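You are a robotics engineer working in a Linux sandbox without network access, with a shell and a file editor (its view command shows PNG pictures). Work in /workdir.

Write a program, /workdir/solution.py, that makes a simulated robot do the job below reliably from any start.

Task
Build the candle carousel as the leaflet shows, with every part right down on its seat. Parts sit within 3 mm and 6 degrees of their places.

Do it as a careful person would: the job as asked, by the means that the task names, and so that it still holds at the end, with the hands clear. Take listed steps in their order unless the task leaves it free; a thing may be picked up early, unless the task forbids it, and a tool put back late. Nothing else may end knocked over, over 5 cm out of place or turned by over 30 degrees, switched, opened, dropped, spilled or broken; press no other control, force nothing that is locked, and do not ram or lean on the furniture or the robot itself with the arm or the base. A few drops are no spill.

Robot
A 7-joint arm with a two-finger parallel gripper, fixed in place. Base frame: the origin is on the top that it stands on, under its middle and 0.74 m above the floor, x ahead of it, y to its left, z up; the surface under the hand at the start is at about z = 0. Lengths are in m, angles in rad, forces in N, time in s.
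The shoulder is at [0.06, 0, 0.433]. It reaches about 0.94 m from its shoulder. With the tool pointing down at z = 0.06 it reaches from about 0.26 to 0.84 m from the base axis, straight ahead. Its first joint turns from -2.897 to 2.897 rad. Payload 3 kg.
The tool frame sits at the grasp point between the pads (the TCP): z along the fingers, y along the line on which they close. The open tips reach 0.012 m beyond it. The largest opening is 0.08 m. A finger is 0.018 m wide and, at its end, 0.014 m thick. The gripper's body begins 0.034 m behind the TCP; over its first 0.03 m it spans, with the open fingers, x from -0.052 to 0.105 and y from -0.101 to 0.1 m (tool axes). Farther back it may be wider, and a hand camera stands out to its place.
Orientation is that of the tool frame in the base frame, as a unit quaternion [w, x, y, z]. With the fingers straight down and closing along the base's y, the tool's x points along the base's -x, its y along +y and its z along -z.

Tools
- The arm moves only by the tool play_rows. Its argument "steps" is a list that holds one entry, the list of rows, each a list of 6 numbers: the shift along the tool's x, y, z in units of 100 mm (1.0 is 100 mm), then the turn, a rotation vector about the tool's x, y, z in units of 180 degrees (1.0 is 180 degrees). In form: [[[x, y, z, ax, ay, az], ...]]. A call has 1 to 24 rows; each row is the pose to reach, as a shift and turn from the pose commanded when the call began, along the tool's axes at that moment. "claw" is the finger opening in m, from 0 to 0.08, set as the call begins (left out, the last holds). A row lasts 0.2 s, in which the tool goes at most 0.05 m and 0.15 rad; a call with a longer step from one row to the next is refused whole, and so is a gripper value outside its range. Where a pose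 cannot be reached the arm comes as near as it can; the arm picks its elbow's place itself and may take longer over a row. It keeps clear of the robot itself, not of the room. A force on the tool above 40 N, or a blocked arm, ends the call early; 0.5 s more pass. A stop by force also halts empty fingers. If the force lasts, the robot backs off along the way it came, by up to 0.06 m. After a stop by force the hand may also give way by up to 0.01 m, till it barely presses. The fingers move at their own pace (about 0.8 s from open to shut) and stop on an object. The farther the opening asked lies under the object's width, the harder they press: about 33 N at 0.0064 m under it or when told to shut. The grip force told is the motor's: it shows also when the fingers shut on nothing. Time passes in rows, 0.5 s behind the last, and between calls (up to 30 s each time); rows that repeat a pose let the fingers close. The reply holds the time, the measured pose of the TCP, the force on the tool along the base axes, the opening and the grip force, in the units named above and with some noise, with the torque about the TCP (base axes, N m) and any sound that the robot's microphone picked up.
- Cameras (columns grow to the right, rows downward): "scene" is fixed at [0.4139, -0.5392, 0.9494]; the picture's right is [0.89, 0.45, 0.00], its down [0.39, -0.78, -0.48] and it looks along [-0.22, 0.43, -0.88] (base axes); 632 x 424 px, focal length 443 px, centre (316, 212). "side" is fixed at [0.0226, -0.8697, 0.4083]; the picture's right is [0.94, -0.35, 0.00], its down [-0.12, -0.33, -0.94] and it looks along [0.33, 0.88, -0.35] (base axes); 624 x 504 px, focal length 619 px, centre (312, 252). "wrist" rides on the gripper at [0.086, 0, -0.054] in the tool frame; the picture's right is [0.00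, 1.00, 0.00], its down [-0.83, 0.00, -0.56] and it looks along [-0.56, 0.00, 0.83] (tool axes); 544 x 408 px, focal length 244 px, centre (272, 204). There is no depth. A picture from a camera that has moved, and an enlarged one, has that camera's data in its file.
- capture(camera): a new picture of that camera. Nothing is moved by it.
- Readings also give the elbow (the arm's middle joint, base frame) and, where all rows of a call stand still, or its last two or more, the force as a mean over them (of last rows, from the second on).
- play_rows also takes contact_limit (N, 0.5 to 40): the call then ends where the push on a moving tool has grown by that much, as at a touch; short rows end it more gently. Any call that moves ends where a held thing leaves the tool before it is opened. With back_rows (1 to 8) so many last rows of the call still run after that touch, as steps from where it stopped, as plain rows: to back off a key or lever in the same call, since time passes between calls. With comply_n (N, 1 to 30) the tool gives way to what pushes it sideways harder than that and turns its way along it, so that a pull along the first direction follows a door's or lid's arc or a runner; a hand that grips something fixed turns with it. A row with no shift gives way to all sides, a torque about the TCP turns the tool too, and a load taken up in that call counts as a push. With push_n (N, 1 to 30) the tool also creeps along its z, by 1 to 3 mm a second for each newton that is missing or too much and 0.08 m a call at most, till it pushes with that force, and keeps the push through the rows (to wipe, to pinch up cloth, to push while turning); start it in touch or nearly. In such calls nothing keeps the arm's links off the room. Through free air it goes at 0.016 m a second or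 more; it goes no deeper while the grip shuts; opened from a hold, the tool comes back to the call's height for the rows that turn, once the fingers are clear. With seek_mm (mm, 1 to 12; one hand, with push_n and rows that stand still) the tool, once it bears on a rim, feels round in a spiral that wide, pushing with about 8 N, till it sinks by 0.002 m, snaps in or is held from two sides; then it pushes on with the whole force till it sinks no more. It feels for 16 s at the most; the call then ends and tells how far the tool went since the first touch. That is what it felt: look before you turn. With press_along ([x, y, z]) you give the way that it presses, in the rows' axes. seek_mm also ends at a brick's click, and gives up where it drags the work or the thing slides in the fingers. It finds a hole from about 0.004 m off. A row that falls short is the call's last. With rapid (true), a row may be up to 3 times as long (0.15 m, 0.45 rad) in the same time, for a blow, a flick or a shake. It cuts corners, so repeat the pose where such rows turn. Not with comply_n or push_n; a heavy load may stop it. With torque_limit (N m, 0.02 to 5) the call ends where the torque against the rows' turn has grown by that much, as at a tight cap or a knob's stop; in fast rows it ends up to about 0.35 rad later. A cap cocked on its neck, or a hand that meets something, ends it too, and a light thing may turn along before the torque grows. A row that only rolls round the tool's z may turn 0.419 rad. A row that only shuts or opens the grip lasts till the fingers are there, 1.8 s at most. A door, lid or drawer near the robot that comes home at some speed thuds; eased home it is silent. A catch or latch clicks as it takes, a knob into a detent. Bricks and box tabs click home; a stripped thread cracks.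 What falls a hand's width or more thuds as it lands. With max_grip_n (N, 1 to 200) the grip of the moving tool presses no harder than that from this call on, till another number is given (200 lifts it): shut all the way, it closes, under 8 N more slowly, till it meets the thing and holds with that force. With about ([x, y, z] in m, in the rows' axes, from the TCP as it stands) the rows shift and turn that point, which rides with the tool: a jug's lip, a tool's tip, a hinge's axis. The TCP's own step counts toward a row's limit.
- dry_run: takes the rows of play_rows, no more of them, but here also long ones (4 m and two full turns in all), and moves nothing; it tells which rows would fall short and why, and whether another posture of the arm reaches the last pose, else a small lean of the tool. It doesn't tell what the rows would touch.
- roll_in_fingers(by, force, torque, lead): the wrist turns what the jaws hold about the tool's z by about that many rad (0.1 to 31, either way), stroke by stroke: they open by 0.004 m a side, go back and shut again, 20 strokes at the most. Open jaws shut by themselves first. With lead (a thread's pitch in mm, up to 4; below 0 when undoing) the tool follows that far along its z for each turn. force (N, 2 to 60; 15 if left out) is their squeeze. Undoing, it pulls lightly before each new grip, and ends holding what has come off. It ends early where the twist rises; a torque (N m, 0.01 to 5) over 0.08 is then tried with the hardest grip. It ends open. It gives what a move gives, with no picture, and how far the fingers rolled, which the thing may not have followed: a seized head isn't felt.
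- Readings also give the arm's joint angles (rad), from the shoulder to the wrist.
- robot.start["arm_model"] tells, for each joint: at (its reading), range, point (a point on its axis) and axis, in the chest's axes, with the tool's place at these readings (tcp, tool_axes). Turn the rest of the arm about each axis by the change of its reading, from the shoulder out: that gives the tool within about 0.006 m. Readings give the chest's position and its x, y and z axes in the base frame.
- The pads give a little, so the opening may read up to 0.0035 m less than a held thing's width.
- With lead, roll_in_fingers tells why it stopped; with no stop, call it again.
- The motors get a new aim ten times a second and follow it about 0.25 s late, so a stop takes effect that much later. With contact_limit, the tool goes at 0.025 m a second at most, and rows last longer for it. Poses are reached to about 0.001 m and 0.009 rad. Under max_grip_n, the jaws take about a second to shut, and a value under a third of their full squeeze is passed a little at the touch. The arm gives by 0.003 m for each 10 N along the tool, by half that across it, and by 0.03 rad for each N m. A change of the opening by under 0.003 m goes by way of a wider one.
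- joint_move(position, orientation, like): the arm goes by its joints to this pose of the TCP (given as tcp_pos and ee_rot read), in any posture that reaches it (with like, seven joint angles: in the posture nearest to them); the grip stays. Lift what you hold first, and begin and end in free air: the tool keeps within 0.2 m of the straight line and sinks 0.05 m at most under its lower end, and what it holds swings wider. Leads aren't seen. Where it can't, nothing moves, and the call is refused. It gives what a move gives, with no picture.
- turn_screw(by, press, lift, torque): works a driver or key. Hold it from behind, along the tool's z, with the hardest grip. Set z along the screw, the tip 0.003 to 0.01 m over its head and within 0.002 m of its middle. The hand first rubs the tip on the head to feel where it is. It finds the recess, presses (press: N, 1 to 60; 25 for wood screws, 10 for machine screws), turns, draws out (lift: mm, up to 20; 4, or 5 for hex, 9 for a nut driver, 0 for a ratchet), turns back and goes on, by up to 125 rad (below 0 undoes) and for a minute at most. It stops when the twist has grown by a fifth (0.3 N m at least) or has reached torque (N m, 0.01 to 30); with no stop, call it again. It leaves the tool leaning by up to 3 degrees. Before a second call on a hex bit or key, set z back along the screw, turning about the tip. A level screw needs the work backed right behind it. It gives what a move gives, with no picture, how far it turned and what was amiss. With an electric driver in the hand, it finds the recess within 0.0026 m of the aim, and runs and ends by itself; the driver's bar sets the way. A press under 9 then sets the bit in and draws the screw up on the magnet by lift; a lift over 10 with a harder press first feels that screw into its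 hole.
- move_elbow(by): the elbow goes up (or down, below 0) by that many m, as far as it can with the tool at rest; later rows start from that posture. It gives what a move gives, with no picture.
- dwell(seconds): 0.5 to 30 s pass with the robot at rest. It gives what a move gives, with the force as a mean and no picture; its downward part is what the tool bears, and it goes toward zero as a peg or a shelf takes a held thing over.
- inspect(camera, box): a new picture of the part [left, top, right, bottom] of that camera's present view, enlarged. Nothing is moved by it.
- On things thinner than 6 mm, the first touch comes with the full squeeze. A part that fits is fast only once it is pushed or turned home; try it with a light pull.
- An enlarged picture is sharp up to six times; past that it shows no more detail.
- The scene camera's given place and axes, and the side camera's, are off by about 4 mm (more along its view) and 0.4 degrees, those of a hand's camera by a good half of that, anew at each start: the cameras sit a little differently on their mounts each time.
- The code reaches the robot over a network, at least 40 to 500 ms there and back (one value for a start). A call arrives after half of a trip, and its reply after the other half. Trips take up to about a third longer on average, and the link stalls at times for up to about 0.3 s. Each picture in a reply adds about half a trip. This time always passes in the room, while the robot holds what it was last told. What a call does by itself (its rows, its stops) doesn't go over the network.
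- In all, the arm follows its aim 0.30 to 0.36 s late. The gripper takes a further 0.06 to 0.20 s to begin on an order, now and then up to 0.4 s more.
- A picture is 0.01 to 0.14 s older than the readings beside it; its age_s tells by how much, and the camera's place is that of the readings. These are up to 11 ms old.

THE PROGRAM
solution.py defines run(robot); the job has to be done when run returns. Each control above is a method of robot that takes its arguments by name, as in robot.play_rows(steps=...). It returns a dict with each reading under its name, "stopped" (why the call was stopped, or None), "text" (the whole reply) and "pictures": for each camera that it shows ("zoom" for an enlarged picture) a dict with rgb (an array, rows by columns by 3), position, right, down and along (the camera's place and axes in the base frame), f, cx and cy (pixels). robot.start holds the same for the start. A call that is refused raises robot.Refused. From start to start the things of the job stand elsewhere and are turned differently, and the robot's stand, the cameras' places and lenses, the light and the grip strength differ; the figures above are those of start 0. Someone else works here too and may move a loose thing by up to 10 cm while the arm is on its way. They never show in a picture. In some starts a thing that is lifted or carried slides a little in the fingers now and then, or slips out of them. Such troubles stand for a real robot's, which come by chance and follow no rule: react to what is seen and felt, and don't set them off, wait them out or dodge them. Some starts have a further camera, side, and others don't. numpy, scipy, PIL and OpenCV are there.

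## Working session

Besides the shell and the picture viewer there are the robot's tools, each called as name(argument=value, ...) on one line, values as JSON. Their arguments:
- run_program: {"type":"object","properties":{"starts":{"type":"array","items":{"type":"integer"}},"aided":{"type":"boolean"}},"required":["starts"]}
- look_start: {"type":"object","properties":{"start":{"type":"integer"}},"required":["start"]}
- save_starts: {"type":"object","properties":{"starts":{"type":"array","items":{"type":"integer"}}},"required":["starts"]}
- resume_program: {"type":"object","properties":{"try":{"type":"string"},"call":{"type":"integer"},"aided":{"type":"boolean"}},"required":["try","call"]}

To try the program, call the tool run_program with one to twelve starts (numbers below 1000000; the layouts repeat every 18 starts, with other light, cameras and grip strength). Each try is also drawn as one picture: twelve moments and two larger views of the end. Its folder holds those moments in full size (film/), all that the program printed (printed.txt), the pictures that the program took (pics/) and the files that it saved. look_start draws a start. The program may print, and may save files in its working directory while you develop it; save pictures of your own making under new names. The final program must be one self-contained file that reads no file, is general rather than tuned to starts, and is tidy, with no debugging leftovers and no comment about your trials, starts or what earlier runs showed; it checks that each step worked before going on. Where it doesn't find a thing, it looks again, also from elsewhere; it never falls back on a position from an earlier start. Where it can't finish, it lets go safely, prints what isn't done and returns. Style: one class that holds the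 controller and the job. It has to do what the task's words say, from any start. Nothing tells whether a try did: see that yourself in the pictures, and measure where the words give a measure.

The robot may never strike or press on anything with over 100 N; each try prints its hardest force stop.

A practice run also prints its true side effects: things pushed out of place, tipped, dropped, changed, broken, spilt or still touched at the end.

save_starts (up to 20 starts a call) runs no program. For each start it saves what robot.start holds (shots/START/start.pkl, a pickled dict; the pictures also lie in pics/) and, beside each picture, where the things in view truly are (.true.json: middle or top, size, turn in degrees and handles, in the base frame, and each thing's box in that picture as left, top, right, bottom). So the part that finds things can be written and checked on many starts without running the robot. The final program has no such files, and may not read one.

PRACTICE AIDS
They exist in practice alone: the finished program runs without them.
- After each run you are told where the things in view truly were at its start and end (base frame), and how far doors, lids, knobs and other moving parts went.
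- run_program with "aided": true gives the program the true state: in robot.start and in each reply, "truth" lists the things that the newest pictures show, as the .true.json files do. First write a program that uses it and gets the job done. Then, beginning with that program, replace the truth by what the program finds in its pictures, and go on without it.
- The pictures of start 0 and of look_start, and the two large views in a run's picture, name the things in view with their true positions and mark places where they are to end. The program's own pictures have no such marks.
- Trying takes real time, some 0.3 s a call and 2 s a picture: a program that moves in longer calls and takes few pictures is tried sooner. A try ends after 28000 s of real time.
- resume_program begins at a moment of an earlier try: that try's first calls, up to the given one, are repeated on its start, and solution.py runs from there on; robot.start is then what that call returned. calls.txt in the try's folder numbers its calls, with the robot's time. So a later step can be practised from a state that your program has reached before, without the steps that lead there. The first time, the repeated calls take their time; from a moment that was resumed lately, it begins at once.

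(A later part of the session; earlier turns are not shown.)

```bash
cd /workdir && cat src/e_kinds.py src/f_find.py src/g_plan.py src/h_grips.py
```

```text
# ---------------------------------------------------------------- the kit (drawn in mm)

QUARTERS = np.arange(4) * np.pi / 2
WOODEN_PEGS = polar(68, QUARTERS + np.pi / 4, 23)
BRASS_PINS = polar(93, QUARTERS, 23)
FIGURE_PEGS = polar(33, QUARTERS[::2], 17)
RACK_PEGS = np.array(block((-75, -25, 25, 75), (26,), (12,)))
RACK_SOCKETS = RACK_PEGS * [1, -1, 1]


def body(colour, solids, weight=1.0, are_pegs=False):
    """Solids of one colour; the weight is their share in recognising the thing."""
    return Record(colour=COLOURS.index(colour), solids=solids, weight=weight, pegs=are_pegs)


def pegs(colour, places, radius, height, chamfer, weight):
    profile = [(radius, 0), (radius, height - chamfer), (radius - chamfer, height)]
    return body(colour, [s for at in places for s in turned(profile, at=at)], weight, True)


def probe_rows(points, colour, weight):
    return np.c_[points, np.tile([colour, weight / len(points)], (len(points), 1))]


def probes(bodies, count):
    """Points that should show a body's colour, and points beside it that should not."""
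    random, rows = np.random.default_rng(0), []
    for b in (b for b in bodies if b.weight):
        corners = np.vstack([s.corners for s in b.solids])
        points = random.uniform(corners.min(0), corners.max(0), (400 * count, 3))
        inner = np.vstack([points[outside_by(points, b.solids) < 0][:count], [s.middle for s in b.solids]])
        beside = np.repeat(inner, 30, 0)
        beside = random.permutation(beside + polar(0.02, random.uniform(0, 2 * np.pi, len(beside))))
        beside = beside[outside_by(beside, b.solids) > 0.006][:count]
        weight = b.weight / sum(other.weight for other in bodies)
        rows += [probe_rows(inner, b.colour, weight), probe_rows(beside, b.colour, -0.8 * weight)]
    return np.vstack(rows)


def kind(name, bodies, spheres, mark, period=0.0, count=16):
    """A kind of thing. The mark is a point inside its first body; the period is that of its symmetry."""
    solids = [s for b in bodies for s in b.solids]
    hull = solid(np.vstack([s.corners for s in solids]) * 1000)
    return Record(name=name, bodies=bodies, solids=solids, hull=hull, balls=balls(*spheres),
                  mark=np.array(mark) / 1000, period=period, probes=probes(bodies, count),
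                  grips=np.zeros((0, 4, 4)), widths=[], grip_costs=[])


def axis_balls(*pairs):
    return [(0, 0, z, r) for r, z in pairs]


def fan_blades():
    blade = np.vstack([block((x,), (-w, w), (-0.8, 0.8)) for x, w in ((15, 4.1), (88, 20.9), (97.9, 10))])
    blade = blade @ about(0, 0.407).T + [0, 0, 18]
    return [solid(blade @ about(2, k * np.pi / 5).T) for k in range(10)]


BASE = kind("base", [
    body("walnut", turned([(110.3, 0), (112.6, 2.4), (112.6, 14.2), (108.6, 23)]), 4),
    pegs("beech", WOODEN_PEGS, 3.85, 14.2, 1.3, 0.5), pegs("brass", BRASS_PINS, 2.7, 10.2, 1.3, 0.2),
    body("brass", turned([(13.9, 23), (13.9, 25)]), 0.5), pegs("brass", [(0, 0, 25)], 3, 14, 1.3, 0)],
    [*[ring(r, 11.5, 12, n) for r, n in ((101, 48), (83, 30), (62, 20), (40, 12), (18, 6))],
     np.c_[WOODEN_PEGS + [0, 0, 9], [5] * 4], np.c_[BRASS_PINS + [0, 0, 6], [4] * 4], (0, 0, 35, 4)],
    (0, 0, 20), np.pi / 2, 30)
TURNTABLE = kind("turntable", [
    body("white", turned([(49.9, 10.8), (49.9, 17)], [(20, 0), (20, 10.8)]), 3),
    body("beech", turned([(6.8, 17), (6.8, 92)])), pegs("beech", FIGURE_PEGS, 2.8, 10, 1, 0.4),
    body("grey", turned([(2.45, 92), (2.45, 174), (1.5, 175)]), 0)],
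    [*[ring(r, 12, 6, n) for r, n in ((44, 36), (32, 20), (19, 10))], np.c_[FIGURE_PEGS + [0, 0, 6], [4, 4]],
     ring(14, 6, 6, 8), chain((0, 0, 22, 7.5), (0, 0, 87, 7.5), 8), chain((0, 0, 97, 3), (0, 0, 173, 3), 5)],
    (0, 0, 14), np.pi, 24)
GNOME = kind("gnome", [
    body("blue", turned([(11.5, 0), (13.2, 13.5), (13.3, 21.4), (6.3, 34)]), 2),
    body("red", turned([(9.1, 46), (1, 64.2)])),
    body("beech", turned([(6.3, 34), (8.6, 38.4), (9.1, 46)]), 0)],
    axis_balls((13.5, 11), (13.5, 20), (9, 32), (9.5, 42), (8, 50), (5, 57), (2.5, 62)), (0, 0, 10))
TREE = kind("fir tree", [
    body("green", turned([(11.9, 0), (11.9, 13)], [(14.4, 13), (8, 28.2)], [(12, 28.2), (4.8, 43.3)],
                         [(8.5, 43.3), (0.3, 62)]))],
    axis_balls((13, 10), (14.5, 14), (11, 22), (12, 29), (8.5, 37), (8.5, 44), (5, 52), (3, 59)), (0, 0, 18))
PILLAR = kind("pillar", [
    body("beech", turned([(11, 0), (11, 16.5), (7.8, 21.3)], [(7.8, 21.3), (8, 26.5), (8, 115)],
                         [(8, 26.5), (9.45, 32.8), (8, 37)], [(8, 94.3), (9.3, 100.3), (8, 106.5)],
                         [(4, 115), (4, 127.5), (2.7, 129)]))],
    [(0, 0, 9, 12), chain((0, 0, 22, 9), (0, 0, 109, 9), 8), *axis_balls((4.5, 119), (4.5, 125))], (0, 0, 60))
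CROSS = kind("top cross", [
    body("walnut", [solid(block((-81, 81), (-11, 11), (0, 10))), solid(block((-11, 11), (-81, 81), (0, 10)))])],
    [chain((-76, y, 5, 6.3), (76, y, 5, 6.3), 9)[:, order]
     for y in (-5.5, 5.5) for order in ([0, 1, 2, 3], [1, 0, 2, 3])], (0, 0, 6), np.pi / 2, 40)
CUP = kind("candle cup", [
    body("brass", turned([(11.8, 0), (11.8, 2), (6.7, 11.4)], [(6.7, 11.4), (15.9, 15.4), (15.9, 16)],
                         [(9.8, 16), (9.8, 30)]))],
    [ring(8, 4, 4, 8), ring(13, 15, 3, 14), (0, 0, 21, 11)], (0, 0, 15))
CANDLE = kind("candle", [body("red", turned([(7, 0), (7, 65), (1.5, 72)]))],
              [chain((0, 0, 6, 7.3), (0, 0, 64, 7.3), 7), (0, 0, 76, 3)], (0, 0, 36))
FAN = kind("fan wheel", [
    body("red", turned([(15.8, 0), (15.8, 29.3), (11.9, 33.2)], [(11.9, 33.2), (11.9, 49), (9, 52.3), (1, 55.3)])),
    body("beech", fan_blades(), 2)],
    [(0, 0, 15, 17), (0, 0, 42, 13.5), *[ring(r, 19, 11, n) for r, n in ((88, 40), (70, 28), (50, 18), (30, 10))]],
    (0, 0, 35), np.pi / 5, 40)
RACK = kind("rack", [
    body("oak", [solid(block((-100, 100), (-47.5, 47.5), (0, 12)))]),
    pegs("oak", RACK_SOCKETS, 12, 10, 0.5, 0), pegs("beech", RACK_PEGS, 3.9, 10, 1, 0)],
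    [*[chain((-92, y, 3, 9), (92, y, 3, 9), 14) for y in np.linspace(-39, 39, 6)],
     np.c_[RACK_SOCKETS, [13] * 4], np.c_[RACK_PEGS + [0, 0, 8], [5] * 4]], (0, 0, 10), 2 * np.pi, 30)
FULL_RACK = kind("rack", [RACK.bodies[0]] + [
    body(colour, [solid(s.corners * 1000 + at) for at in places for s in part.solids])
    for colour, part, places in (("beech", PILLAR, RACK_PEGS), ("red", CANDLE, RACK_SOCKETS))],
    [RACK.balls * 1000], (0, 0, 10), 2 * np.pi, 24)
LEAFLET = kind("leaflet", [
    body("white", [solid(block((0, 4), (-203, 203), (0,)) + block((150, 154), (-203, 203), (265,)))])],
    [*[chain((x, -194, z, 12), (x, 194, z, 12), 19) for x, z in np.linspace((12, 0), (156, 254), 17)],
     *[chain((x, -165, z, 35), (x, 165, z, 35), 45)
       for x, z in ((70, 20), (120, 20), (170, 20), (130, 90), (150, 160))]], (5, 0, 9), 2 * np.pi)


def leaflet_border(inset):
    """Points along the foot and the lower sides of the leaflet, this far inside its edge."""
    foot = [(inset / 2, y) for y in np.linspace(-170, 170, 4)]
    sides = [(up, side * (203 - inset)) for up in (12, 26, 40) for side in (-1, 1)]
    return np.array([(0.49 * up, y, max(0.87 * up, 0)) for up, y in foot + sides]) / 1000


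LEAFLET.probes = np.vstack([probe_rows(leaflet_border(side * inset), TABLE, -side / 6)
                            for inset in (3, 8, 16, 30, 55, 90) for side in (1, -1)])


# ---------------------------------------------------------------- finding things by colour

def plane_grid(low, high, step, height=0.0):
    x, y = np.meshgrid(np.arange(low[0], high[0], step), np.arange(low[1], high[1], step), indexing="ij")
    return np.stack([x, y, np.full(x.shape, height)], -1)


def table_extent(views):
    """The low and the high corner of the table top."""
    grid = plane_grid((-0.4, -1.2), (1.1, 1.2), 0.005)
    green = cv2.morphologyEx((share_showing(views, grid, TABLE)[0] > 0.6).astype(np.uint8),
                             cv2.MORPH_OPEN, np.ones((9, 9), np.uint8))
    x, y = grid[green.sum(1) > 40, 0, 0], grid[0, green.sum(0) > 30, 1]
    return np.array([[x.min(), y.min()], [x.max(), y.max()]])


def likeness(views, probes, places):
    """How well the colours in the views agree with the probes at each of the places."""
    share, seen = share_showing(views, apply(places, probes[:, :3]), probes[:, 3].astype(int))
    return np.where(seen > 0, share, 0.3) @ probes[:, 4]


def moved(places, moves):
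    """Places shifted on the table and turned about the upright, by rows of (x, y, angle)."""
    return pose(places[..., :3, 3] + moves * [1, 1, 0], about(2, moves[..., 2]) @ places[..., :3, :3])


def climb(views, what, place, turning, step=0.008):
    """The likeliest place near the given one, and its likeness."""
    moves = np.array(block((0, -1, 1), (0, -1, 1), (0, -1, 1) if turning else (0,))) / [1, 1, what.hull.radius]
    for _ in range(30):
        tries = moved(place, moves * step)
        scores = likeness(views, what.probes, tries)
        place = tries[scores.argmax()]
        step /= 1 if scores.argmax() else 2
        if step < 0.0009:
            break
    return Record(score=scores.max(), pose=place)


def middle_of(what, places):
    return apply(places, what.hull.middle[None])[..., 0, :]


def search(views, what, area, allowed, count=1, rest=np.eye(4)):
    """The likeliest places of a kind of thing that rests in the given way, best first."""
    step = np.clip(what.hull.radius / 10, 0.004, 0.012)
    mark = apply(rest, what.mark[None])[0]
    grid = plane_grid(*area, step, mark[2])
    share = share_showing(views, grid, what.bodies[0].colour)[0]
    if what.period:
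        share = cv2.morphologyEx(share, cv2.MORPH_CLOSE, np.ones((5, 5), np.uint8))
    seeds = grid[share > 0.35] * [1, 1, 0]
    seeds = seeds[allowed(seeds)]
    period = what.period if rest[2, 2] > 0.999 else 2 * np.pi
    yaws = np.arange(0, period + 1e-6, min(0.3, 1.6 * step / what.hull.radius))
    places = (pose(seeds[:, None], about(2, yaws)) @ shifted(rest, -mark * [1, 1, 0])).reshape(-1, 4, 4)
    if len(places) > 800:
        places = places[np.argsort(-likeness(views, what.probes[::3], places))[:800]]
    scores = likeness(views, what.probes, places)
    found = []
    while len(found) < count + 2 and scores.max(initial=0) > 0.15:
        best = places[scores.argmax()]
        scores[norm(middle_of(what, places) - middle_of(what, best)) < 0.024] = 0
        new = climb(views, what, best, period > 0, step)
        fresh = all(norm(middle_of(what, new.pose) - middle_of(what, f.pose)) > 0.02 for f in found)
        if fresh and allowed(apply(new.pose, what.mark[None]))[0]:
            found.append(new)
    return sorted(found, key=lambda f: -f.score)


# ---------------------------------------------------------------- planning moves
# A scene holds the spheres to keep clear of, the table's extent, the finger gap and the
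# spheres of the load (in the tool frame).

HAND_ROOM = (0.004, 0.016)
ARM_ROOM = (0.006, 0.03)


def near_balls(spheres, points, reach):
    points = points.reshape(-1, 3)
    outside = np.maximum(points.min(0) - spheres[:, :3], spheres[:, :3] - points.max(0))
    return spheres[norm(np.maximum(outside, 0)) - spheres[:, 3] < reach]


def wall_room(points, scene):
    """Distance to the table top, the walls behind it and to its left, and the furniture to its right."""
    x, y, z = np.moveaxis(points[..., :3], -1, 0)
    (_, right), (back, left) = scene.extent
    return np.minimum.reduce([z, back - 0.01 - x, left - 0.01 - y, np.maximum(y - right + 0.03, z - 0.3)])


def tool_room(tools, scene):
    """Room around the hand at poses (n, 4, 4). The fingers may all but touch the table."""
    walls = wall_room(apply(tools, hand_corners(scene.gap)), scene)
    walls = np.where(np.repeat(BOX_ALLOWANCE, 8) > 0, 8 * walls, walls).min(1)
    middles = apply(tools, np.array([[0.01, 0, -0.08]]))
    return np.minimum(walls, hand_room(tools, near_balls(scene.balls, middles, 0.13 + FAR), scene.gap))


def spheres_room(spheres, scene):
    """Room around groups of spheres (n, k, 4)."""
    if not spheres.size:
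        return np.full(len(spheres), FAR)
    others = near_balls(scene.balls, spheres[..., :3], spheres[..., 3].max() + FAR)
    return np.minimum(ball_room(spheres, others), (wall_room(spheres, scene) - spheres[..., 3]).min(1))


def arm_room(q, scene):
    """Room around the arm in postures (n, 7), the robot's own body included."""
    links = link_poses(q)
    spheres = np.concatenate([carried(*pair) for pair in zip(links, LINK_BALLS)], 1)
    return np.minimum(spheres_room(spheres, scene), own_room(q, links, scene.gap))


def travel_rooms(q, scene):
    """Room around the hand, the arm and the load, and how far hand and load are above the smaller parts."""
    tools = link_poses(q)[4]
    load = carried(tools, scene.load)
    heights = np.hstack([apply(tools, hand_corners(scene.gap))[..., 2], load[..., 2] - load[..., 3]])
    return np.c_[tool_room(tools, scene), arm_room(q, scene), spheres_room(load, scene), heights.min(1) - 0.045]


def tightness(room, least, ample):
    """A cost that is nil with ample room and endless with less than the least."""
    return np.where(room < least, np.inf, 4 * np.maximum((ample - room) / (ample - least), 0) ** 2)


def plan_postures(tools, scene):
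    """The cost of leading the tool through the poses, and the best posture for the last of them."""
    q = postures(tools[:1], 0.04, 0.04)[1]
    if not len(q):
        return np.inf, None
    path = [q[np.argsort(awkwardness(q) + tightness(arm_room(q, scene), *ARM_ROOM))[:12]]]
    for tool in tools[:0:-2][::-1]:
        path.append(follow(path[-1], tool))
    q = np.concatenate(path)
    ease = np.linalg.svd(jacobian(q) * np.repeat([[1], [0.3]], 3, 0), compute_uv=False)[:, -1]
    cost = (awkwardness(q) + tightness(arm_room(q, scene), *ARM_ROOM) + tightness(ease, 0.02, 0.07)
            + np.where(joint_room(q).min(1) < 0.035, np.inf, 0)).reshape(len(path), -1).max(0)
    return cost.min(), path[-1][cost.argmin()]


def plan_stroke(end, scene, rise, away, cargo):
    """The way out from a tool pose: straight up by rise, then away until the arm can travel.

    The way suits both the open hand that leaves the cargo's spheres behind and the hand that carries them.
    """
    lift, best = np.linspace(0, rise, 2 + int(rise / 0.015))[:, None] * UP, Record(cost=np.inf)
    sideways = polar(1, np.arctan2(end[1, 1], end[0, 1]) + np.arange(8) * np.pi / 4)
    for way in unit(np.vstack([UP, sideways + 1.5 * UP, sideways + 0.4 * UP])):
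        cost = 0.5 * (1 - way[2])
        if cost < best.cost:
            leave = rise * UP + np.linspace(0, away, 2 + int(away / 0.012))[1:, None] * way
            tools = shifted(end, np.vstack([lift, leave]))
            hand, load = tool_room(tools, scene), spheres_room(carried(pose(leave), cargo), scene)
            cost += (tightness(hand.min(), *HAND_ROOM) + tightness(load.min(), 0.001, 0.005)
                     + tightness(min(hand[-1], load[-1]), 0.006, 0.025))
            past = hand_room(tools, cargo, scene.gap)
            cost += tightness(past.min() - min(past[0], 0.011), -0.003, -0.001)
            if cost < best.cost:
                best = Record(cost=cost, end=end, rise=rise, out=leave[-1], tools=tools)
    if np.isfinite(best.cost):
        cost, best.q = plan_postures(best.tools, scene)
        best.cost += cost
    return best


def stroke_options(ends, scene, gaps, extra=0.0, rise=0.0, away=0.0, cargo=np.zeros((0, 4))):
    """Tool poses (grips, variants, 4, 4) with a low guess of what a stroke to each of them costs."""
    gaps, cost = np.broadcast_to(np.minimum(gaps, 0.08), len(ends)), np.zeros(ends.shape[:2])
    scenes = [Record(**{**vars(scene), "gap": gap}) for gap in gaps]
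    for gap in np.unique(gaps):
        alike = np.flatnonzero(gaps == gap)
        for some in np.array_split(alike, min(1 + cost[alike].size // 60, len(alike))):
            rooms = tool_room(ends[some].reshape(-1, 4, 4), scenes[some[0]])
            cost[some] = tightness(rooms, *HAND_ROOM).reshape(len(some), -1)
    roomy = np.isfinite(cost)
    if roomy.any():
        index, q = postures(ends[roomy], 0.12, 0.04)
        posture = np.full(roomy.sum(), np.inf)
        np.minimum.at(posture, index, awkwardness(q))
        cost[roomy] += posture
    extra = np.broadcast_to(extra, cost.shape)
    return Record(ends=ends, scenes=scenes, terms=(rise, away, cargo), extra=extra, strokes={}, cost=cost + extra)


def choose(*options):
    """The grip whose strokes cost least in all, as (grip number, strokes), or None."""
    while True:
        total = sum(o.cost.min(1) for o in options)
        grip = total.argmin()
        if np.isinf(total[grip]):
            return None
        keys = [(grip, o.cost[grip].argmin()) for o in options]
        unsure = [(o, key) for o, key in zip(options, keys) if key not in o.strokes]
        if not unsure:
            return grip, [o.strokes[key] for o, key in zip(options, keys)]
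        o, key = unsure[-1]
        o.strokes[key] = plan_stroke(o.ends[key], o.scenes[grip], *o.terms)
        o.cost += 0.01
        for known, stroke in o.strokes.items():
            o.cost[known] = stroke.cost + o.extra[known]


def joint_line(a, b, step=0.015):
    """Postures on the straight way from a to b, so close that nothing moves much more than the step."""
    corners = np.array(block((-0.05, 0.1), (-0.1, 0.1), (-0.2, 0.1)))
    track = apply(link_poses(np.linspace(a, b, 7))[4], corners)
    return np.linspace(a, b, 3 + int(norm(np.diff(track, axis=0)).max(1).sum() / step))


def route_test(ends, scene, margin, upright):
    """A test for the postures of a route: the farther from its ends, the more room they must leave."""
    end_room, end_tools = np.minimum(travel_rooms(ends, scene) - 0.003, 0.015), link_poses(ends)[4]
    keep_upright = upright is not None and (end_tools[:, 2, :3] @ upright > 0.9).all()

    def fine(q):
        tools = link_poses(q)[4]
        wanted = (end_room + 0.12 * apart(tools[:, None], end_tools)[..., None]).min(1)
        good = (travel_rooms(q, scene) > np.minimum(wanted, margin)).all(1)
        return good & (tools[:, 2, :3] @ upright > 0.75) if keep_upright else good

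    return fine


def free_part(a, b, fine):
    """The postures on the straight way from a to b that come before the first unfit one, and whether that is all."""
    line = joint_line(a, b)[1:]
    for first in range(0, len(line), 16):
        good = fine(line[first:first + 16])
        if not good.all():
            return line[:first + good.argmin()], False
    return line, True


def grow_route(start, goal, fine):
    """Grows branches from both ends towards random, raised postures until two of them meet."""
    random, trees = np.random.default_rng(1), ([[start]], [[goal]])
    for count in range(400):
        side = count % 2
        aim = start + np.clip(random.uniform(-0.5, 1.5), 0, 1) * (goal - start)
        aim = aim[None] + random.normal(0, random.uniform(0, 0.05 + count / 200), 7)
        shift = np.r_[random.normal(0, 0.015, 2), random.uniform(0, 0.07)]
        for _ in range(4):
            aim = np.clip(follow(aim, shifted(link_poses(aim)[4], shift)), JOINT_LOW + 0.08, JOINT_HIGH - 0.08)
        aim, met = aim[0], []
        for tree in (trees[side], trees[1 - side]):
            branch = tree[norm(np.array([b[-1] for b in tree]) - aim).argmin()]
            line, whole = free_part(branch[-1], aim, fine)
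            if not whole and len(line) < 2:
                break
            aim = aim if whole else line[len(line) * 2 // 3]
            tree.append(branch + [aim])
            met.append(whole)
        if met[1:] == [True]:
            return trees[0][-1] + trees[1][-1][-2::-1]
    return None


def shortened(route, fine):
    """The route with its corners cut where that is safe."""
    for _ in range(2):
        rest = [q for a, b in zip(route, route[1:]) for q in np.linspace(a, b, 4)[1:]]
        route = route[:1]
        while rest:
            far = next((k for k in range(len(rest) - 1, 0, -1) if free_part(route[-1], rest[k], fine)[1]), 0)
            route, rest = route + [rest[far]], rest[far + 1:]
        route = route[::-1]
    return route


def plan_route(start, goal, scene, upright):
    """The postures at the corners of a free way from start to goal, or None.

    If it can, the way leaves ample room and keeps upright (in tool axes) pointing up.
    """
    for margin, axis in ((0.028, upright), (0.015, None)):
        fine = route_test(np.array([start, goal]), scene, margin, axis)
        if free_part(start, goal, fine)[1]:
            return [start, goal]
        route = grow_route(start, goal, fine)
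        if route:
            return shortened(route, fine)
    return None


def legs(a, b):
    """Cuts a straight way in joint space into legs on which the tool goes nearly straight."""
    track = link_poses(np.linspace(a, b, 9))[4][:, :3, 3]
    sag = min(track[0, 2], track[-1, 2]) - track[:, 2].min()
    if sag < 0.03 and norm(track - np.linspace(track[0], track[-1], 9)).max() < 0.1:
        return [b]
    return legs(a, (a + b) / 2) + legs((a + b) / 2, b)


def between(a, b, count):
    """Poses from a to b, evenly shifted and turned."""
    part = np.linspace(0, 1, count)[:, None]
    return pose(a[:3, 3] + part * (b - a)[:3, 3], a[:3, :3] @ turn(part * turn_vector(a[:3, :3].T @ b[:3, :3])))


# ---------------------------------------------------------------- grips and seats

PAD_MIDDLE = 0.00275
LEANS = np.radians([-60, -45, -35, -26, -18, -10, 0, 10, 20, 30, 40, 48, 55, 62, 70, 78])


def spins(count, period=2 * np.pi):
    return pose(rotation=about(2, np.arange(count) * period / count))


def add_grips(what, spots, turns=np.eye(4)[None], above=0):
    """Gives a kind grips, from spots (x, y, z of the pads' middle, width, cost) and turns about its axis.

    However they lean, the finger tips stay above the given height.
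    """
    for x, y, z, width, cost in spots:
        for lean in LEANS:
            axes = tool_axes(0.0, lean)
            middle = np.array([x, y, max(z, above + 9.25 * np.cos(lean) + 9 * abs(np.sin(lean)))])
            tool = pose(middle / 1000 - PAD_MIDDLE * axes[:, 2], axes)
            if hand_room(turns[:1] @ tool, what.balls, width / 1000 + 0.008)[0] > 0.003:
                what.grips = np.concatenate([what.grips, turns @ tool])
                what.widths = np.r_[what.widths, [width / 1000] * len(turns)]
                what.grip_costs = np.r_[what.grip_costs, [cost + 0.15 * lean ** 2 + 1.5 * min(lean, 0) ** 2] * len(turns)]


add_grips(BASE, [(0, side * 34.5, 0, 75, 0) for side in (1, -1)], spins(8)[1::2], above=27)
add_grips(TURNTABLE, [(0, 0, 140, 5, 0), (0, 0, 158, 5, 0.5)], spins(12, np.pi))
add_grips(GNOME, [(0, 0, 19, 26.6, 0), (0, 0, 24, 26.6, 0.4), (0, 0, 43, 18.4, 1.2)])
add_grips(TREE, [(0, 0, 16, 29, 0.2), (0, 0, 30, 24, 0), (0, 0, 44, 17, 1.2)])
add_grips(PILLAR, [(0, 0, 80, 16, 0), (0, 0, 101, 18.6, 0.4)])
add_grips(CROSS, [(x, 0, 0, 22, (abs(x) - 36) / 30) for x in (-36, -50, -64, 64)], above=2)
add_grips(CROSS, [(0, 0, 0, 49, 3)], spins(8)[1:2], above=2)
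add_grips(CUP, [(0, 0, 0, 20, 0)], above=18)
add_grips(CANDLE, [(0, 0, 52, 14, 0.3), (0, 0, 40, 14, 0), (0, 0, 31, 14, 0.1)])
add_grips(FAN, [(0, 0, 0, 24, 0)], spins(2, np.pi / 5), above=35)


def symmetries(what):
    """The turns about its axis that leave a kind of thing looking the same."""
    return spins(round(2 * np.pi / what.period) if what.period else 24)


def at_mm(position, yaw=0.0):
    return pose(np.asarray(position) / 1000, about(2, yaw))


def seats(what, host, positions, *depths, yaw=0.0):
    """Where parts of a kind sit on their host, and the heights (mm) over that at which they engage."""
    return [Record(kind=what, host=host, local=at_mm(p, yaw), depths=np.array(depths) / 1000) for p in positions]


def leaflet_steps():
    return [seats(TURNTABLE, BASE, [(0, 0, 25)], 14),
            seats(GNOME, TURNTABLE, FIGURE_PEGS[:1], 10) + seats(TREE, TURNTABLE, FIGURE_PEGS[1:], 10),
            seats(PILLAR, BASE, WOODEN_PEGS, 14),
            seats(CROSS, BASE, [(0, 0, 138)], 62, 14, yaw=np.pi / 4),
            seats(CUP, BASE, BRASS_PINS, 10),
            seats(CANDLE, BASE, BRASS_PINS + [0, 0, 16], 14),
            seats(FAN, TURNTABLE, [(0, 0, 145)], 30)]
```

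```bash
cd /workdir && cat src/i_fit.py; cat devhook.py; cat mk.sh lg.sh al.sh ed.py
```

```text
# ---------------------------------------------------------------- fitting outlines

def make_thing(what, place):
    """A thing of some kind. It keeps the height and tilt at which it rests until it is moved."""
    return Record(kind=what, pose=place, rest=place, host=None, seat=None, lost=False)


def loaded(thing, riders):
    """The kind of a thing, enlarged by the things that sit on it."""
    added, rows = [], [thing.kind.probes]
    for rider in riders:
        local = np.linalg.inv(thing.pose) @ settled(rider)
        added += [Record(colour=b.colour, solids=[carried_solid(local, s) for s in b.solids])
                  for b in rider.kind.bodies]
        rows.append(np.c_[apply(local, rider.kind.probes[:, :3]), rider.kind.probes[:, 3:] * [1, 0.25]])
    covers = [s for b in added for s in b.solids]
    bare = [Record(colour=b.colour, solids=[s for s in b.solids if outside_by(s.middle[None], covers) > 0])
            for b in thing.kind.bodies]
    rows = np.vstack(rows) / [1, 1, 1, 1, 1 + 0.25 * len(riders)]
    return Record(**{**vars(thing.kind), "bodies": [b for b in bare + added if b.solids], "probes": rows})


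def settled(thing):
    """The thing's pose, put back on its seat, or to the height and tilt at which it rests."""
    if thing.host:
        seat = thing.host.pose @ thing.seat.local
        return seat @ pose(rotation=about(2, yaw_of(np.linalg.inv(seat) @ thing.pose)))
    change = thing.pose[:3, :3] @ thing.rest[:3, :3].T
    shift = middle_of(thing.kind, thing.pose)
    place = moved(thing.rest, np.array([0, 0, yaw_of(change)]))
    return shifted(place, (shift - middle_of(thing.kind, place)) * [1, 1, 0])


def nearest_depth(view, pixels, things):
    """The depth at which each pixel's ray first meets the hand or one of the things."""
    depth, ways = depth_of(view, pixels, view.hand, view.tool), unit(rays(view, pixels))
    for thing in things:
        to = middle_of(thing.kind, thing.pose) - view.pose[:3, 3]
        if (to @ to - (ways @ to) ** 2 < thing.kind.hull.radius ** 2).any():
            depth = np.minimum(depth, depth_of(view, pixels, thing.kind.solids, thing.pose))
    return depth


def peg_turn(views, what, place, others):
    """The turn about its axis that brings a disc's pegs to where the views show them."""
    angles = np.linspace(-0.5, 0.5, 181) * what.period
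    places, evidence = place @ pose(rotation=about(2, angles)), np.zeros(len(angles))
    disc = [s for b in what.bodies if not b.pegs for s in b.solids]
    for view in views:
        for part in (b for b in what.bodies if b.pegs):
            tips = apply(places, np.array([s.middle + 0.002 * UP for s in part.solids]))
            pixels, depth = project(view, tips.reshape(-1, 3))
            front = np.minimum(nearest_depth(view, pixels, others), depth_of(view, pixels, disc, place))
            colours = colours_at(view, pixels)
            weight = (front > depth) * (colours < GLARE) * np.clip(view.f / depth / 1000, 0, 1) ** 2
            evidence += (weight * (MATCH[part.colour, colours] - 0.25)).reshape(len(angles), -1).sum(1)
    evidence = np.convolve(np.pad(evidence, 2, "wrap"), np.ones(5) / 5, "valid")
    return angles[(evidence - 0.5 * np.minimum(abs(angles) / 0.01, 1)).argmax()]


def open_outline(view, what, part, place, others):
    """The points and normals of the outline of one body of a thing that nothing hides."""
    scale = view.f / norm(middle_of(what, place) - view.pose[:3, 3])
    points, normals = outline(view, part.solids, place, np.clip(part.solids[0].radius * scale / 20, 1.5, 7))
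    pixels, depth = project(view, apply(place, points))
    siblings = [s for b in what.bodies if b is not part for s in b.solids]
    keep = np.ones(len(points), bool)
    for side in (-1, 1):
        beside = pixels + side * (2 + 0.0005 * scale) * normals
        front = np.minimum(nearest_depth(view, beside, others), depth_of(view, beside, siblings, place))
        keep &= (front > depth - 0.002 - 4 / scale) & (colours_at(view, beside) != HIDDEN)
    return points[keep], normals[keep]


def edge_offsets(view, pixels, normals, colour, reach):
    """How far along each normal the edge of a patch of the colour lies, and how distinct it is."""
    step = max(0.5, reach / 16)
    inset = int(np.ceil(2.5 / step))
    count = int(reach / step) + inset + 3
    offsets = np.arange(-count, count + 1) * step
    line = pixels[:, None] + offsets[:, None] * normals[:, None]
    image = cv2.GaussianBlur(view.rgb, (0, 0), max(0.7, 0.6 * step))
    aside = normals[:, None, ::-1] * [1, -1]
    rgb = sum(sample(image, line + k * aside) for k in (-1, 0, 1)) / 3
    slope = np.gradient(np.log(rgb + 12), axis=1)
    light = slope.mean(-1)
    contrast = np.sqrt(norm(slope - light[..., None]) ** 2 + 0.06 * light ** 2) / min(step, 1)
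    colours = colours_at(view, line)
    match, known = MATCH[colour, colours], colours != HIDDEN
    merit = contrast * (0.15 + np.roll(match, inset, 1)) * (1 - 0.75 * np.roll(match, -inset, 1))
    merit *= np.roll(known, inset, 1) & np.roll(known, -inset, 1) & (abs(offsets) <= reach)
    best = (merit * np.exp(-0.7 * (offsets / reach) ** 2)).argmax(1)
    rows, around = np.arange(len(best))[:, None], np.maximum(best, 3)[:, None] + np.arange(-3, 4)
    steep = norm(np.gradient(rgb, axis=1))[rows, around]
    steep = np.maximum(steep - 0.4 * steep.max(1, keepdims=True), 1e-9)
    return (steep * offsets[around]).sum(1) / steep.sum(1), np.minimum(merit[rows[:, 0], best] / 0.012, 1) ** 2


def trace(views, what, place, others, reach):
    """Pairs the outline of a thing with the edges seen within reach (m) of it."""
    traces = []
    for view in views:
        for part in what.bodies:
            points, normals = open_outline(view, what, part, place, others)
            if len(points) > 5:
                pixels, depth = project(view, apply(place, points))
                scale = view.f / np.median(depth)
                span = max(2.0, reach * scale)
                offsets, trust = edge_offsets(view, pixels, normals, part.colour, span)
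                traces.append(Record(view=view, points=points, normals=normals, trust=trust, span=span,
                                     edges=pixels + offsets[:, None] * normals, noise=0.35 + 0.00008 * scale))
    return traces


def twist(six):
    return pose(six[:3], turn(six[3:]))


def misfit(t, place, frames):
    """How far a trace's edges lie outside the outline, and how that changes with twists in the frames."""
    points = apply(place, t.points)
    pixels, depth = project(t.view, points)
    inward = ((pixels - t.view.centre) * t.normals).sum(1) / t.view.f
    pull = np.c_[t.normals, -inward] @ t.view.pose[:3, :3].T * (t.view.f / depth)[:, None]
    slopes = [v @ f[:3, :3] for f in frames for v in (pull, np.cross(points - f[:3, 3], pull))]
    return ((t.edges - pixels) * t.normals).sum(1), np.hstack(slopes)


def fit(views, what, place, others, play, reaches, frame=None, camera_play=1e-7):
    """Fits a thing's outline to the views.

    play tells how far the thing is expected to be shifted and turned, along the axes of the frame
    (by default the room's, at the thing's middle). With camera_play, the camera's seat on the hand
    is corrected too. The result holds the pose, the share of the visible outline that was found,
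    the number of visible outline points, and the camera's correction.
    """
    frame = pose(middle_of(what, place)) if frame is None else frame
    local, seats = np.linalg.inv(frame) @ place, [v.pose for v in views]
    stiffness = np.diag(np.r_[play, np.broadcast_to(camera_play, 6)] ** -2.0)
    state, traces, normal = np.zeros(12), [], stiffness
    for reach in reaches:
        traces = trace(views, what, place, others, reach)
        for sharpness in (1.5, 3, 5, 6, 6):
            normal, pull = stiffness.copy(), -stiffness @ state
            for t in traces:
                miss, slopes = misfit(t, place, (frame @ twist(state[:6]), t.view.pose))
                slopes[:, 6:] *= -1
                weight = t.trust * min(1, 16 / len(miss)) / t.noise ** 2
                weight = weight / (1 + (miss / max(t.span / sharpness, t.noise)) ** 2) ** 2
                normal += slopes.T @ (slopes * weight[:, None])
                pull += slopes.T @ (miss * weight)
            state += np.linalg.solve(normal, pull)
            place = frame @ twist(state[:6]) @ local
            for view, seat in zip(views, seats):
                view.pose = seat @ twist(state[6:])
    hits = np.concatenate([[]] + [(t.trust > 0.1) & (abs(misfit(t, place, [frame])[0]) < 2.5 * t.noise)
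                                  for t in traces])
    return Record(pose=place, found=hits.sum() / max(len(hits), 1), visible=len(hits),
                  camera=twist(state[6:]), doubt=np.sqrt(np.diag(np.linalg.inv(normal)))[:6])


import pickle, time, traceback, builtins
np.set_printoptions(precision=3, suppress=True, linewidth=220)
_log = open("log.txt", "w"); _all = open("all.txt", "w"); RESUME = None
def log(*a): builtins.print(*a, file=_log, flush=True)
def print(*a): log("##", *a)
def mm(v): return "(" + " ".join("%.1f" % (x * 1000) for x in v) + ")"
KINDS = {k.name: k for k in (BASE, RACK, TURNTABLE, FAN, CROSS, GNOME, TREE, CUP, LEAFLET, PILLAR, CANDLE)}

def save_state(s, path):
    flat = [x for st in s.steps for x in st]
    def seat(x): return None if x is None else next((i for i, y in enumerate(flat) if y is x), None) if x.host is not RACK else (x.local, x.depths)
    th = [{**vars(t), "kind": t.kind.name, "host": next((i for i, o in enumerate(s.things) if o is t.host), None), "seat": seat(t.seat)} for t in s.things]
    pickle.dump(dict(things=th, q=s.q, **{k: getattr(s, k) for k in ("camera", "mount", "camera_fix", "tint", "level", "extent")}), open(path, "wb"))
def load_state(s, path):
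    d = pickle.load(open(path, "rb")); flat = [x for st in s.steps for x in st]; d.pop("q")
    s.things = [Record(**{**vars(make_thing(KINDS[t["kind"]], t["pose"])), **t, "kind": KINDS[t["kind"]]}) for t in d.pop("things")]; vars(s).update(d)
    for t in s.things:
        if t.host is not None: t.host = s.things[t.host]; t.seat = flat[t.seat] if isinstance(t.seat, int) else Record(kind=t.kind, host=RACK, local=t.seat[0], depths=t.seat[1])
def resumed(b):
    for step in b.steps:
        for seat in step:
            if seat.kind is FAN: b.persist(b.look_over)
            b.persist(b.fill, seat)
    b.persist(b.look_over)

class Spy:
    def __init__(s, r): s.r = r; s.start = r.start if "wrist" in r.start.get("pictures", {}) else {**r.dwell(seconds=0.5), "pictures": r.capture(camera="wrist")["pictures"]}; s.Refused = r.Refused; s.n = 0; s.truth = []; s.t = 0
    def __getattr__(s, name):
        def call(**kw):
            s.n += 1; t0 = time.time()
            try: o = getattr(s.r, name)(**kw)
            except s.r.Refused as e: log("   REFUSED", s.n, name, e); raise
            s.t += time.time() - t0
            if name not in ("capture", "inspect"):
                k = dict(kw)
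                if "steps" in k: st = k.pop("steps")[0]; k["rows"] = len(st); k["last"] = np.round(st[-1], 3).tolist()
                if name == "joint_move": k = np.round(k["like"], 2).tolist()
                builtins.print(s.n, name, k, "->", "t", o["time_s"], o["tcp_pos"], "F", o["contact_force"], "M", o["moment"], "gap", o["finger_gap"], o["gripper_force"], "q", o["joint angles"], "|", o["stopped"], [l for l in o["text"].split("\n") if "sound" in l or "heard" in l], file=_all, flush=True)
            if o.get("pictures"): s.truth = o.get("truth", [])
            extra = [l for l in o["text"].split("\n") if "short" in l]
            if extra or (o["stopped"] and "as much as was asked" not in o["stopped"]): log("   !!", s.n, name, o["stopped"], extra)
            return o
        return call

class Dev(CarouselBuilder):
    def err(s, t):
        T = [x for x in s.robot.truth if t.kind.name in x["name"] and (t.kind is CUP) == ("cup" in x["name"])]
        if not T: return ""
        m = middle_of(t.kind, t.pose); x = min(T, key=lambda x: norm(m - x["centre"]))
        return "err" + mm(m - x["centre"]) + (" tilt %s" % x["tilt"] if x["tilt"] else "") + (" dyaw %.1f" % np.degrees(wrap(yaw_of(t.pose) - np.radians(x["yaw"]), t.kind.period)) if t.kind.period else "")
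    def persist(s, action, *a):
        if not s.held and s.things: save_state(s, "state%04d.pkl" % s.robot.n)
        return super().persist(action, *a)
    def picture(s, points=None):
        v = super().picture(points); v.n = s.robot.n
        d = {k: x for k, x in vars(v).items() if k not in ("colours", "past_hand", "hand")}; d["rgb"] = v.rgb.astype(np.uint8)
        d.update(things=[(t.kind.name, t.pose) for t in s.things], held=[t is s.held for t in s.things], tint=s.tint, truth=s.robot.truth, q=s.q, extent=s.extent)
        pickle.dump(d, open("v%04d.pkl" % s.robot.n, "wb"))
        return v
    def refine(s, t, views, *a, **k):
        b = t.pose; ok = super().refine(t, views, *a, **k); r = s.last_fit
        log("   %d see %s %s %.2f/%d d%s z%.1f doubt%s %s" % (s.robot.n, t.kind.name, "" if ok else "FAIL" if ok is False else "HID", r.found, r.visible, mm((r.pose - b)[:3, 3]), r.pose[2, 3] * 1e3, mm(r.doubt[:3]), s.err(t)))
        return ok
    def check_hold(s, views):
        b = s.tool @ s.hold; t = s.held
        try: return super().check_hold(views)
        finally:
            r = s.last_fit
            log("   %d hold %.2f/%d d%s rot%s doubt%s %s" % (s.robot.n, r.found, r.visible, mm((r.pose - b)[:3, 3]), mm(turn_vector(r.pose[:3, :3] @ b[:3, :3].T)), mm(r.doubt[:3]), s.err(t)))
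    def calibrate(s, views):
        super().calibrate(views); log("camera", mm(s.camera_fix[:3, 3]), mm(turn_vector(s.camera_fix[:3, :3])))
    def st(s, st): return "cost %.1f lean %.0f yaw %.0f out%s q%s" % (st.cost, np.degrees(np.arctan2(st.end[2, 0], -st.end[2, 2])), np.degrees(np.arctan2(st.end[0, 1], -st.end[1, 1])), mm(st.out), st.q.round(1))
    def reach_for(s, t, st, *a):
        log("%d t=%.0f REACH %s at %s %s" % (s.robot.n, s.reading["time_s"], t.kind.name, mm(t.pose[:3, 3]), s.st(st))); return super().reach_for(t, st, *a)
    def engage(s, seat, top, bottom):
        log("%d PLACE %s gap %.1f holdy %.1f %s" % (s.robot.n, seat.kind.name, s.gap * 1e3, s.hold[1, 3] * 1e3, s.st(s.last_stroke))); return super().engage(seat, top, bottom)

def run(robot):
    t0 = time.time(); spy = Spy(robot)
    try:
        b = Dev(spy)
        if RESUME: load_state(b, RESUME); spy.n = int(RESUME[-8:-4]); resumed(b)
        else: b.build()
    except Exception: log(traceback.format_exc()); builtins.print(traceback.format_exc()[-80:])
    builtins.print("real %.0f s, in calls %.0f s" % (time.time() - t0, spy.t))
#!/bin/bash
cd /workdir; cat src/[a-y]_*.py > final.py; cat final.py devhook.py $1 > solution.py; python -c "import final"
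#!/bin/bash
for d in runs/$1_start*; do echo "== $d"; grep -E "Trying|!!|FAIL|HID|REFUSED|Error|Not done|EVENT" $d/log.txt | sed -E 's/doubt\([^)]*\)//; s/; the commanded pose.*//; s/## Trying again://; s/ +/ /g' | cut -c1-130 | uniq -c | sed -E 's/^ *1 //' | head -${2:-14}; echo "  shorts:" $(grep -E "short" $d/log.txt | grep -v '!!' | awk '{print $3}'); done
#!/bin/bash
awk -v a=$2 -v b=$3 '$1>=a && $1<=b' runs/$1/all.txt | sed -E "s/ M \[[^]]*\]//; s/; the commanded pose.*//; s/'//g; s/, /,/g; s/the force on the tool changed by as much as was asked/CONTACT/" | cut -c1-260
def sub(p,*pairs):
    p='/workdir/'+p; s=open(p).read()
    for a,b in zip(pairs[::2],pairs[1::2]):
        assert s.count(a)>=1,(p,a)
        s=s.replace(a,b)
    open(p,'w').write(s)
def cut(p,a,b,new):
    p='/workdir/'+p; s=open(p).read(); i=s.index(a); j=s.index(b,i+1) if b else len(s); open(p,'w').write(s[:i]+new+s[j:])
```

```bash
cd /workdir && ./lg.sh 018 12; ls runs | tail -20; df -h /workdir | tail -1
```

```text
== runs/018_start1
 36 see base FAIL 0.07/870 d(0.2 1.4 -0.1) z0.3 err(-27.9 66.5 -0.1) dyaw -1.0
 the base is not seen at its place.
 45 see base FAIL 0.05/1164 d(-2.5 0.1 0.2) z0.6 err(-27.9 66.5 -0.1) dyaw -1.0
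 the turntable stands otherwise than was planned for.
 461 see pillar HID 0.96/27 d(-0.4 -0.1 0.4) z23.5 err(0.8 -0.1 -0.4)
 473 see turntable HID 1.00/6 d(-2.7 -1.3 -0.7) z26.0 err(0.5 0.3 1.2) dyaw -1.1
 476 see turntable HID 1.00/14 d(-0.4 -0.5 0.1) z25.8 err(0.2 0.2 0.2) dyaw -1.0
 489 see candle cup HID 0.90/20 d(-0.5 0.2 -0.8) z23.0 err(1.7 -0.2 0.8)
 489 see pillar HID 0.00/0 d(-0.4 -0.1 0.3) z23.2 err(0.8 -0.1 -0.6)
 489 see candle HID 1.00/17 d(0.1 -0.5 -0.1) z39.2 err(0.4 1.2 0.2)
  shorts: -0.2 -0.0 -0.7 0.1 -0.5 0.2 -0.9 -0.4 -0.3 -4.9 0.4 -0.5 -0.0 -0.5 -0.5 -1.9 -2.7 -3.8 -1.5 0.5
== runs/018_start2
 REFUSED 137 joint_move it found no way there; nothing moved
 it found no way there; nothing moved.
 REFUSED 139 joint_move it found no way there; nothing moved
 it found no way there; nothing moved.
 REFUSED 163 joint_move it found no way there; nothing moved
 it found no way there; nothing moved.
 REFUSED 165 joint_move it found no way there; nothing moved
 it found no way there; nothing moved.
 REFUSED 189 joint_move it found no way there; nothing moved
 it found no way there; nothing moved.
 REFUSED 191 joint_move it found no way there; nothing moved
 it found no way there; nothing moved.
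  shorts: 0.3 0.8 1.1 0.8 -0.4 -0.6
== runs/018_start3
 the pillar was not reached.
      7  the candle cup was not reached.
 raise RuntimeError("too many mishaps in a row")
RuntimeError: too many mishaps in a row
  shorts: -1.3 -0.4 -1.8 0.5 -0.9 0.6 0.3 -0.4 -0.3 -4.8 -0.1
== runs/018_start4
 the base was not reached.
 !! 57 play_rows stopped in row 24: the held thing left the tool
      2  the pillar was not reached.
 REFUSED 245 joint_move it found no way there; nothing moved
 it found no way there; nothing moved.
 REFUSED 247 joint_move it found no way there; nothing moved
 it found no way there; nothing moved.
 the pillar was not reached.
      7  the pillar is not seen clearly in the fingers.
 raise RuntimeError("too many mishaps in a row")
RuntimeError: too many mishaps in a row
  shorts: -0.7 -0.5 -0.4 1.8 0.5 0.2 -0.5
== runs/018_start5
 the turntable stands otherwise than was planned for.
 458 see turntable HID 0.90/21 d(-0.4 0.2 -0.7) z25.9 err(0.3 -1.3 1.2) dyaw -0.4
 461 see turntable HID 0.00/0 d(-0.4 0.4 -0.7) z25.2 err(0.1 -1.0 0.4) dyaw -0.3
 474 see gnome HID 0.00/0 d(0.1 0.5 0.6) z44.1 err(-0.1 -2.0 1.6)
 474 see fir tree HID 0.00/0 d(0.5 0.2 1.3) z43.7 err(-0.4 -1.3 0.4)
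 474 see candle cup HID 0.94/17 d(0.3 0.3 -0.3) z22.5 err(-0.3 -1.8 -0.2)
 474 see candle cup HID 1.00/18 d(-0.2 0.1 -0.1) z22.5 err(-0.2 0.1 -0.4)
 474 see pillar HID 0.00/0 d(-0.1 1.1 -1.2) z22.7 err(0.0 -1.7 0.4)
 474 see pillar HID 0.69/13 d(0.9 0.9 -0.2) z22.7 err(-0.7 -0.8 -0.6)
 474 see candle HID 0.56/18 d(-0.3 1.1 0.7) z38.9 err(0.4 -0.9 -0.8)
 474 see candle HID 1.00/9 d(-0.1 0.1 -0.4) z38.9 err(-0.6 -0.7 0.3)
  shorts: -0.4 -0.2 0.2 -1.0 -0.8 -0.6 0.2 -0.1 -1.5 -3.6 -0.0 -0.5 -0.7 -0.2 -1.7 -0.9 -1.5 -2.4 -0.8 0.5
== runs/018_start6
 the candle cup was not reached.
 !! 312 joint_move the held thing left the tool
 the candle cup has slipped out of the fingers.
 321 see candle cup FAIL 0.24/227 d(-0.1 1.6 -86.7) z1.5 err(4.8 -15.6 88.1) tilt 113
 321 see candle cup FAIL 0.49/227 d(-0.4 1.6 -0.1) z1.0 err(-1.2 -3.6 1.1) tilt 113
 349 see candle cup FAIL 0.41/256 d(-1.5 -0.4 -0.4) z1.1 err(-0.9 -1.6 1.5) tilt 113
 the candle cup is not seen at its place.
 358 see candle cup FAIL 0.54/241 d(-0.8 0.5 -0.3) z1.2 err(-0.9 -1.6 1.5) tilt 113
 358 see candle cup FAIL 0.55/241 d(0.1 2.1 0.0) z1.1 err(-1.9 -3.6 1.1) tilt 113
 386 see candle cup FAIL 0.42/255 d(-1.0 -0.2 -0.4) z1.2 err(-1.1 -1.5 1.6) tilt 113
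 the candle cup is not seen at its place.
 395 see candle cup FAIL 0.51/240 d(-0.9 0.2 -0.3) z1.4 err(-1.1 -1.5 1.6) tilt 113
  shorts: -0.4 0.5 1.3 8.7 -0.5 13.5 2.0 0.8 0.2 1.2 -3.8 1.1 1.8 0.2
012_start29
012_start30
012_start31
012_start32
012_start33
012_start34
012_start35
013_start0
014_start0
015_start0
015_start1
015_start5
016_start5
017_start0
018_start1
018_start2
018_start3
018_start4
018_start5
018_start6
/dev/vda        252G  3.9G   78G   5% /
```

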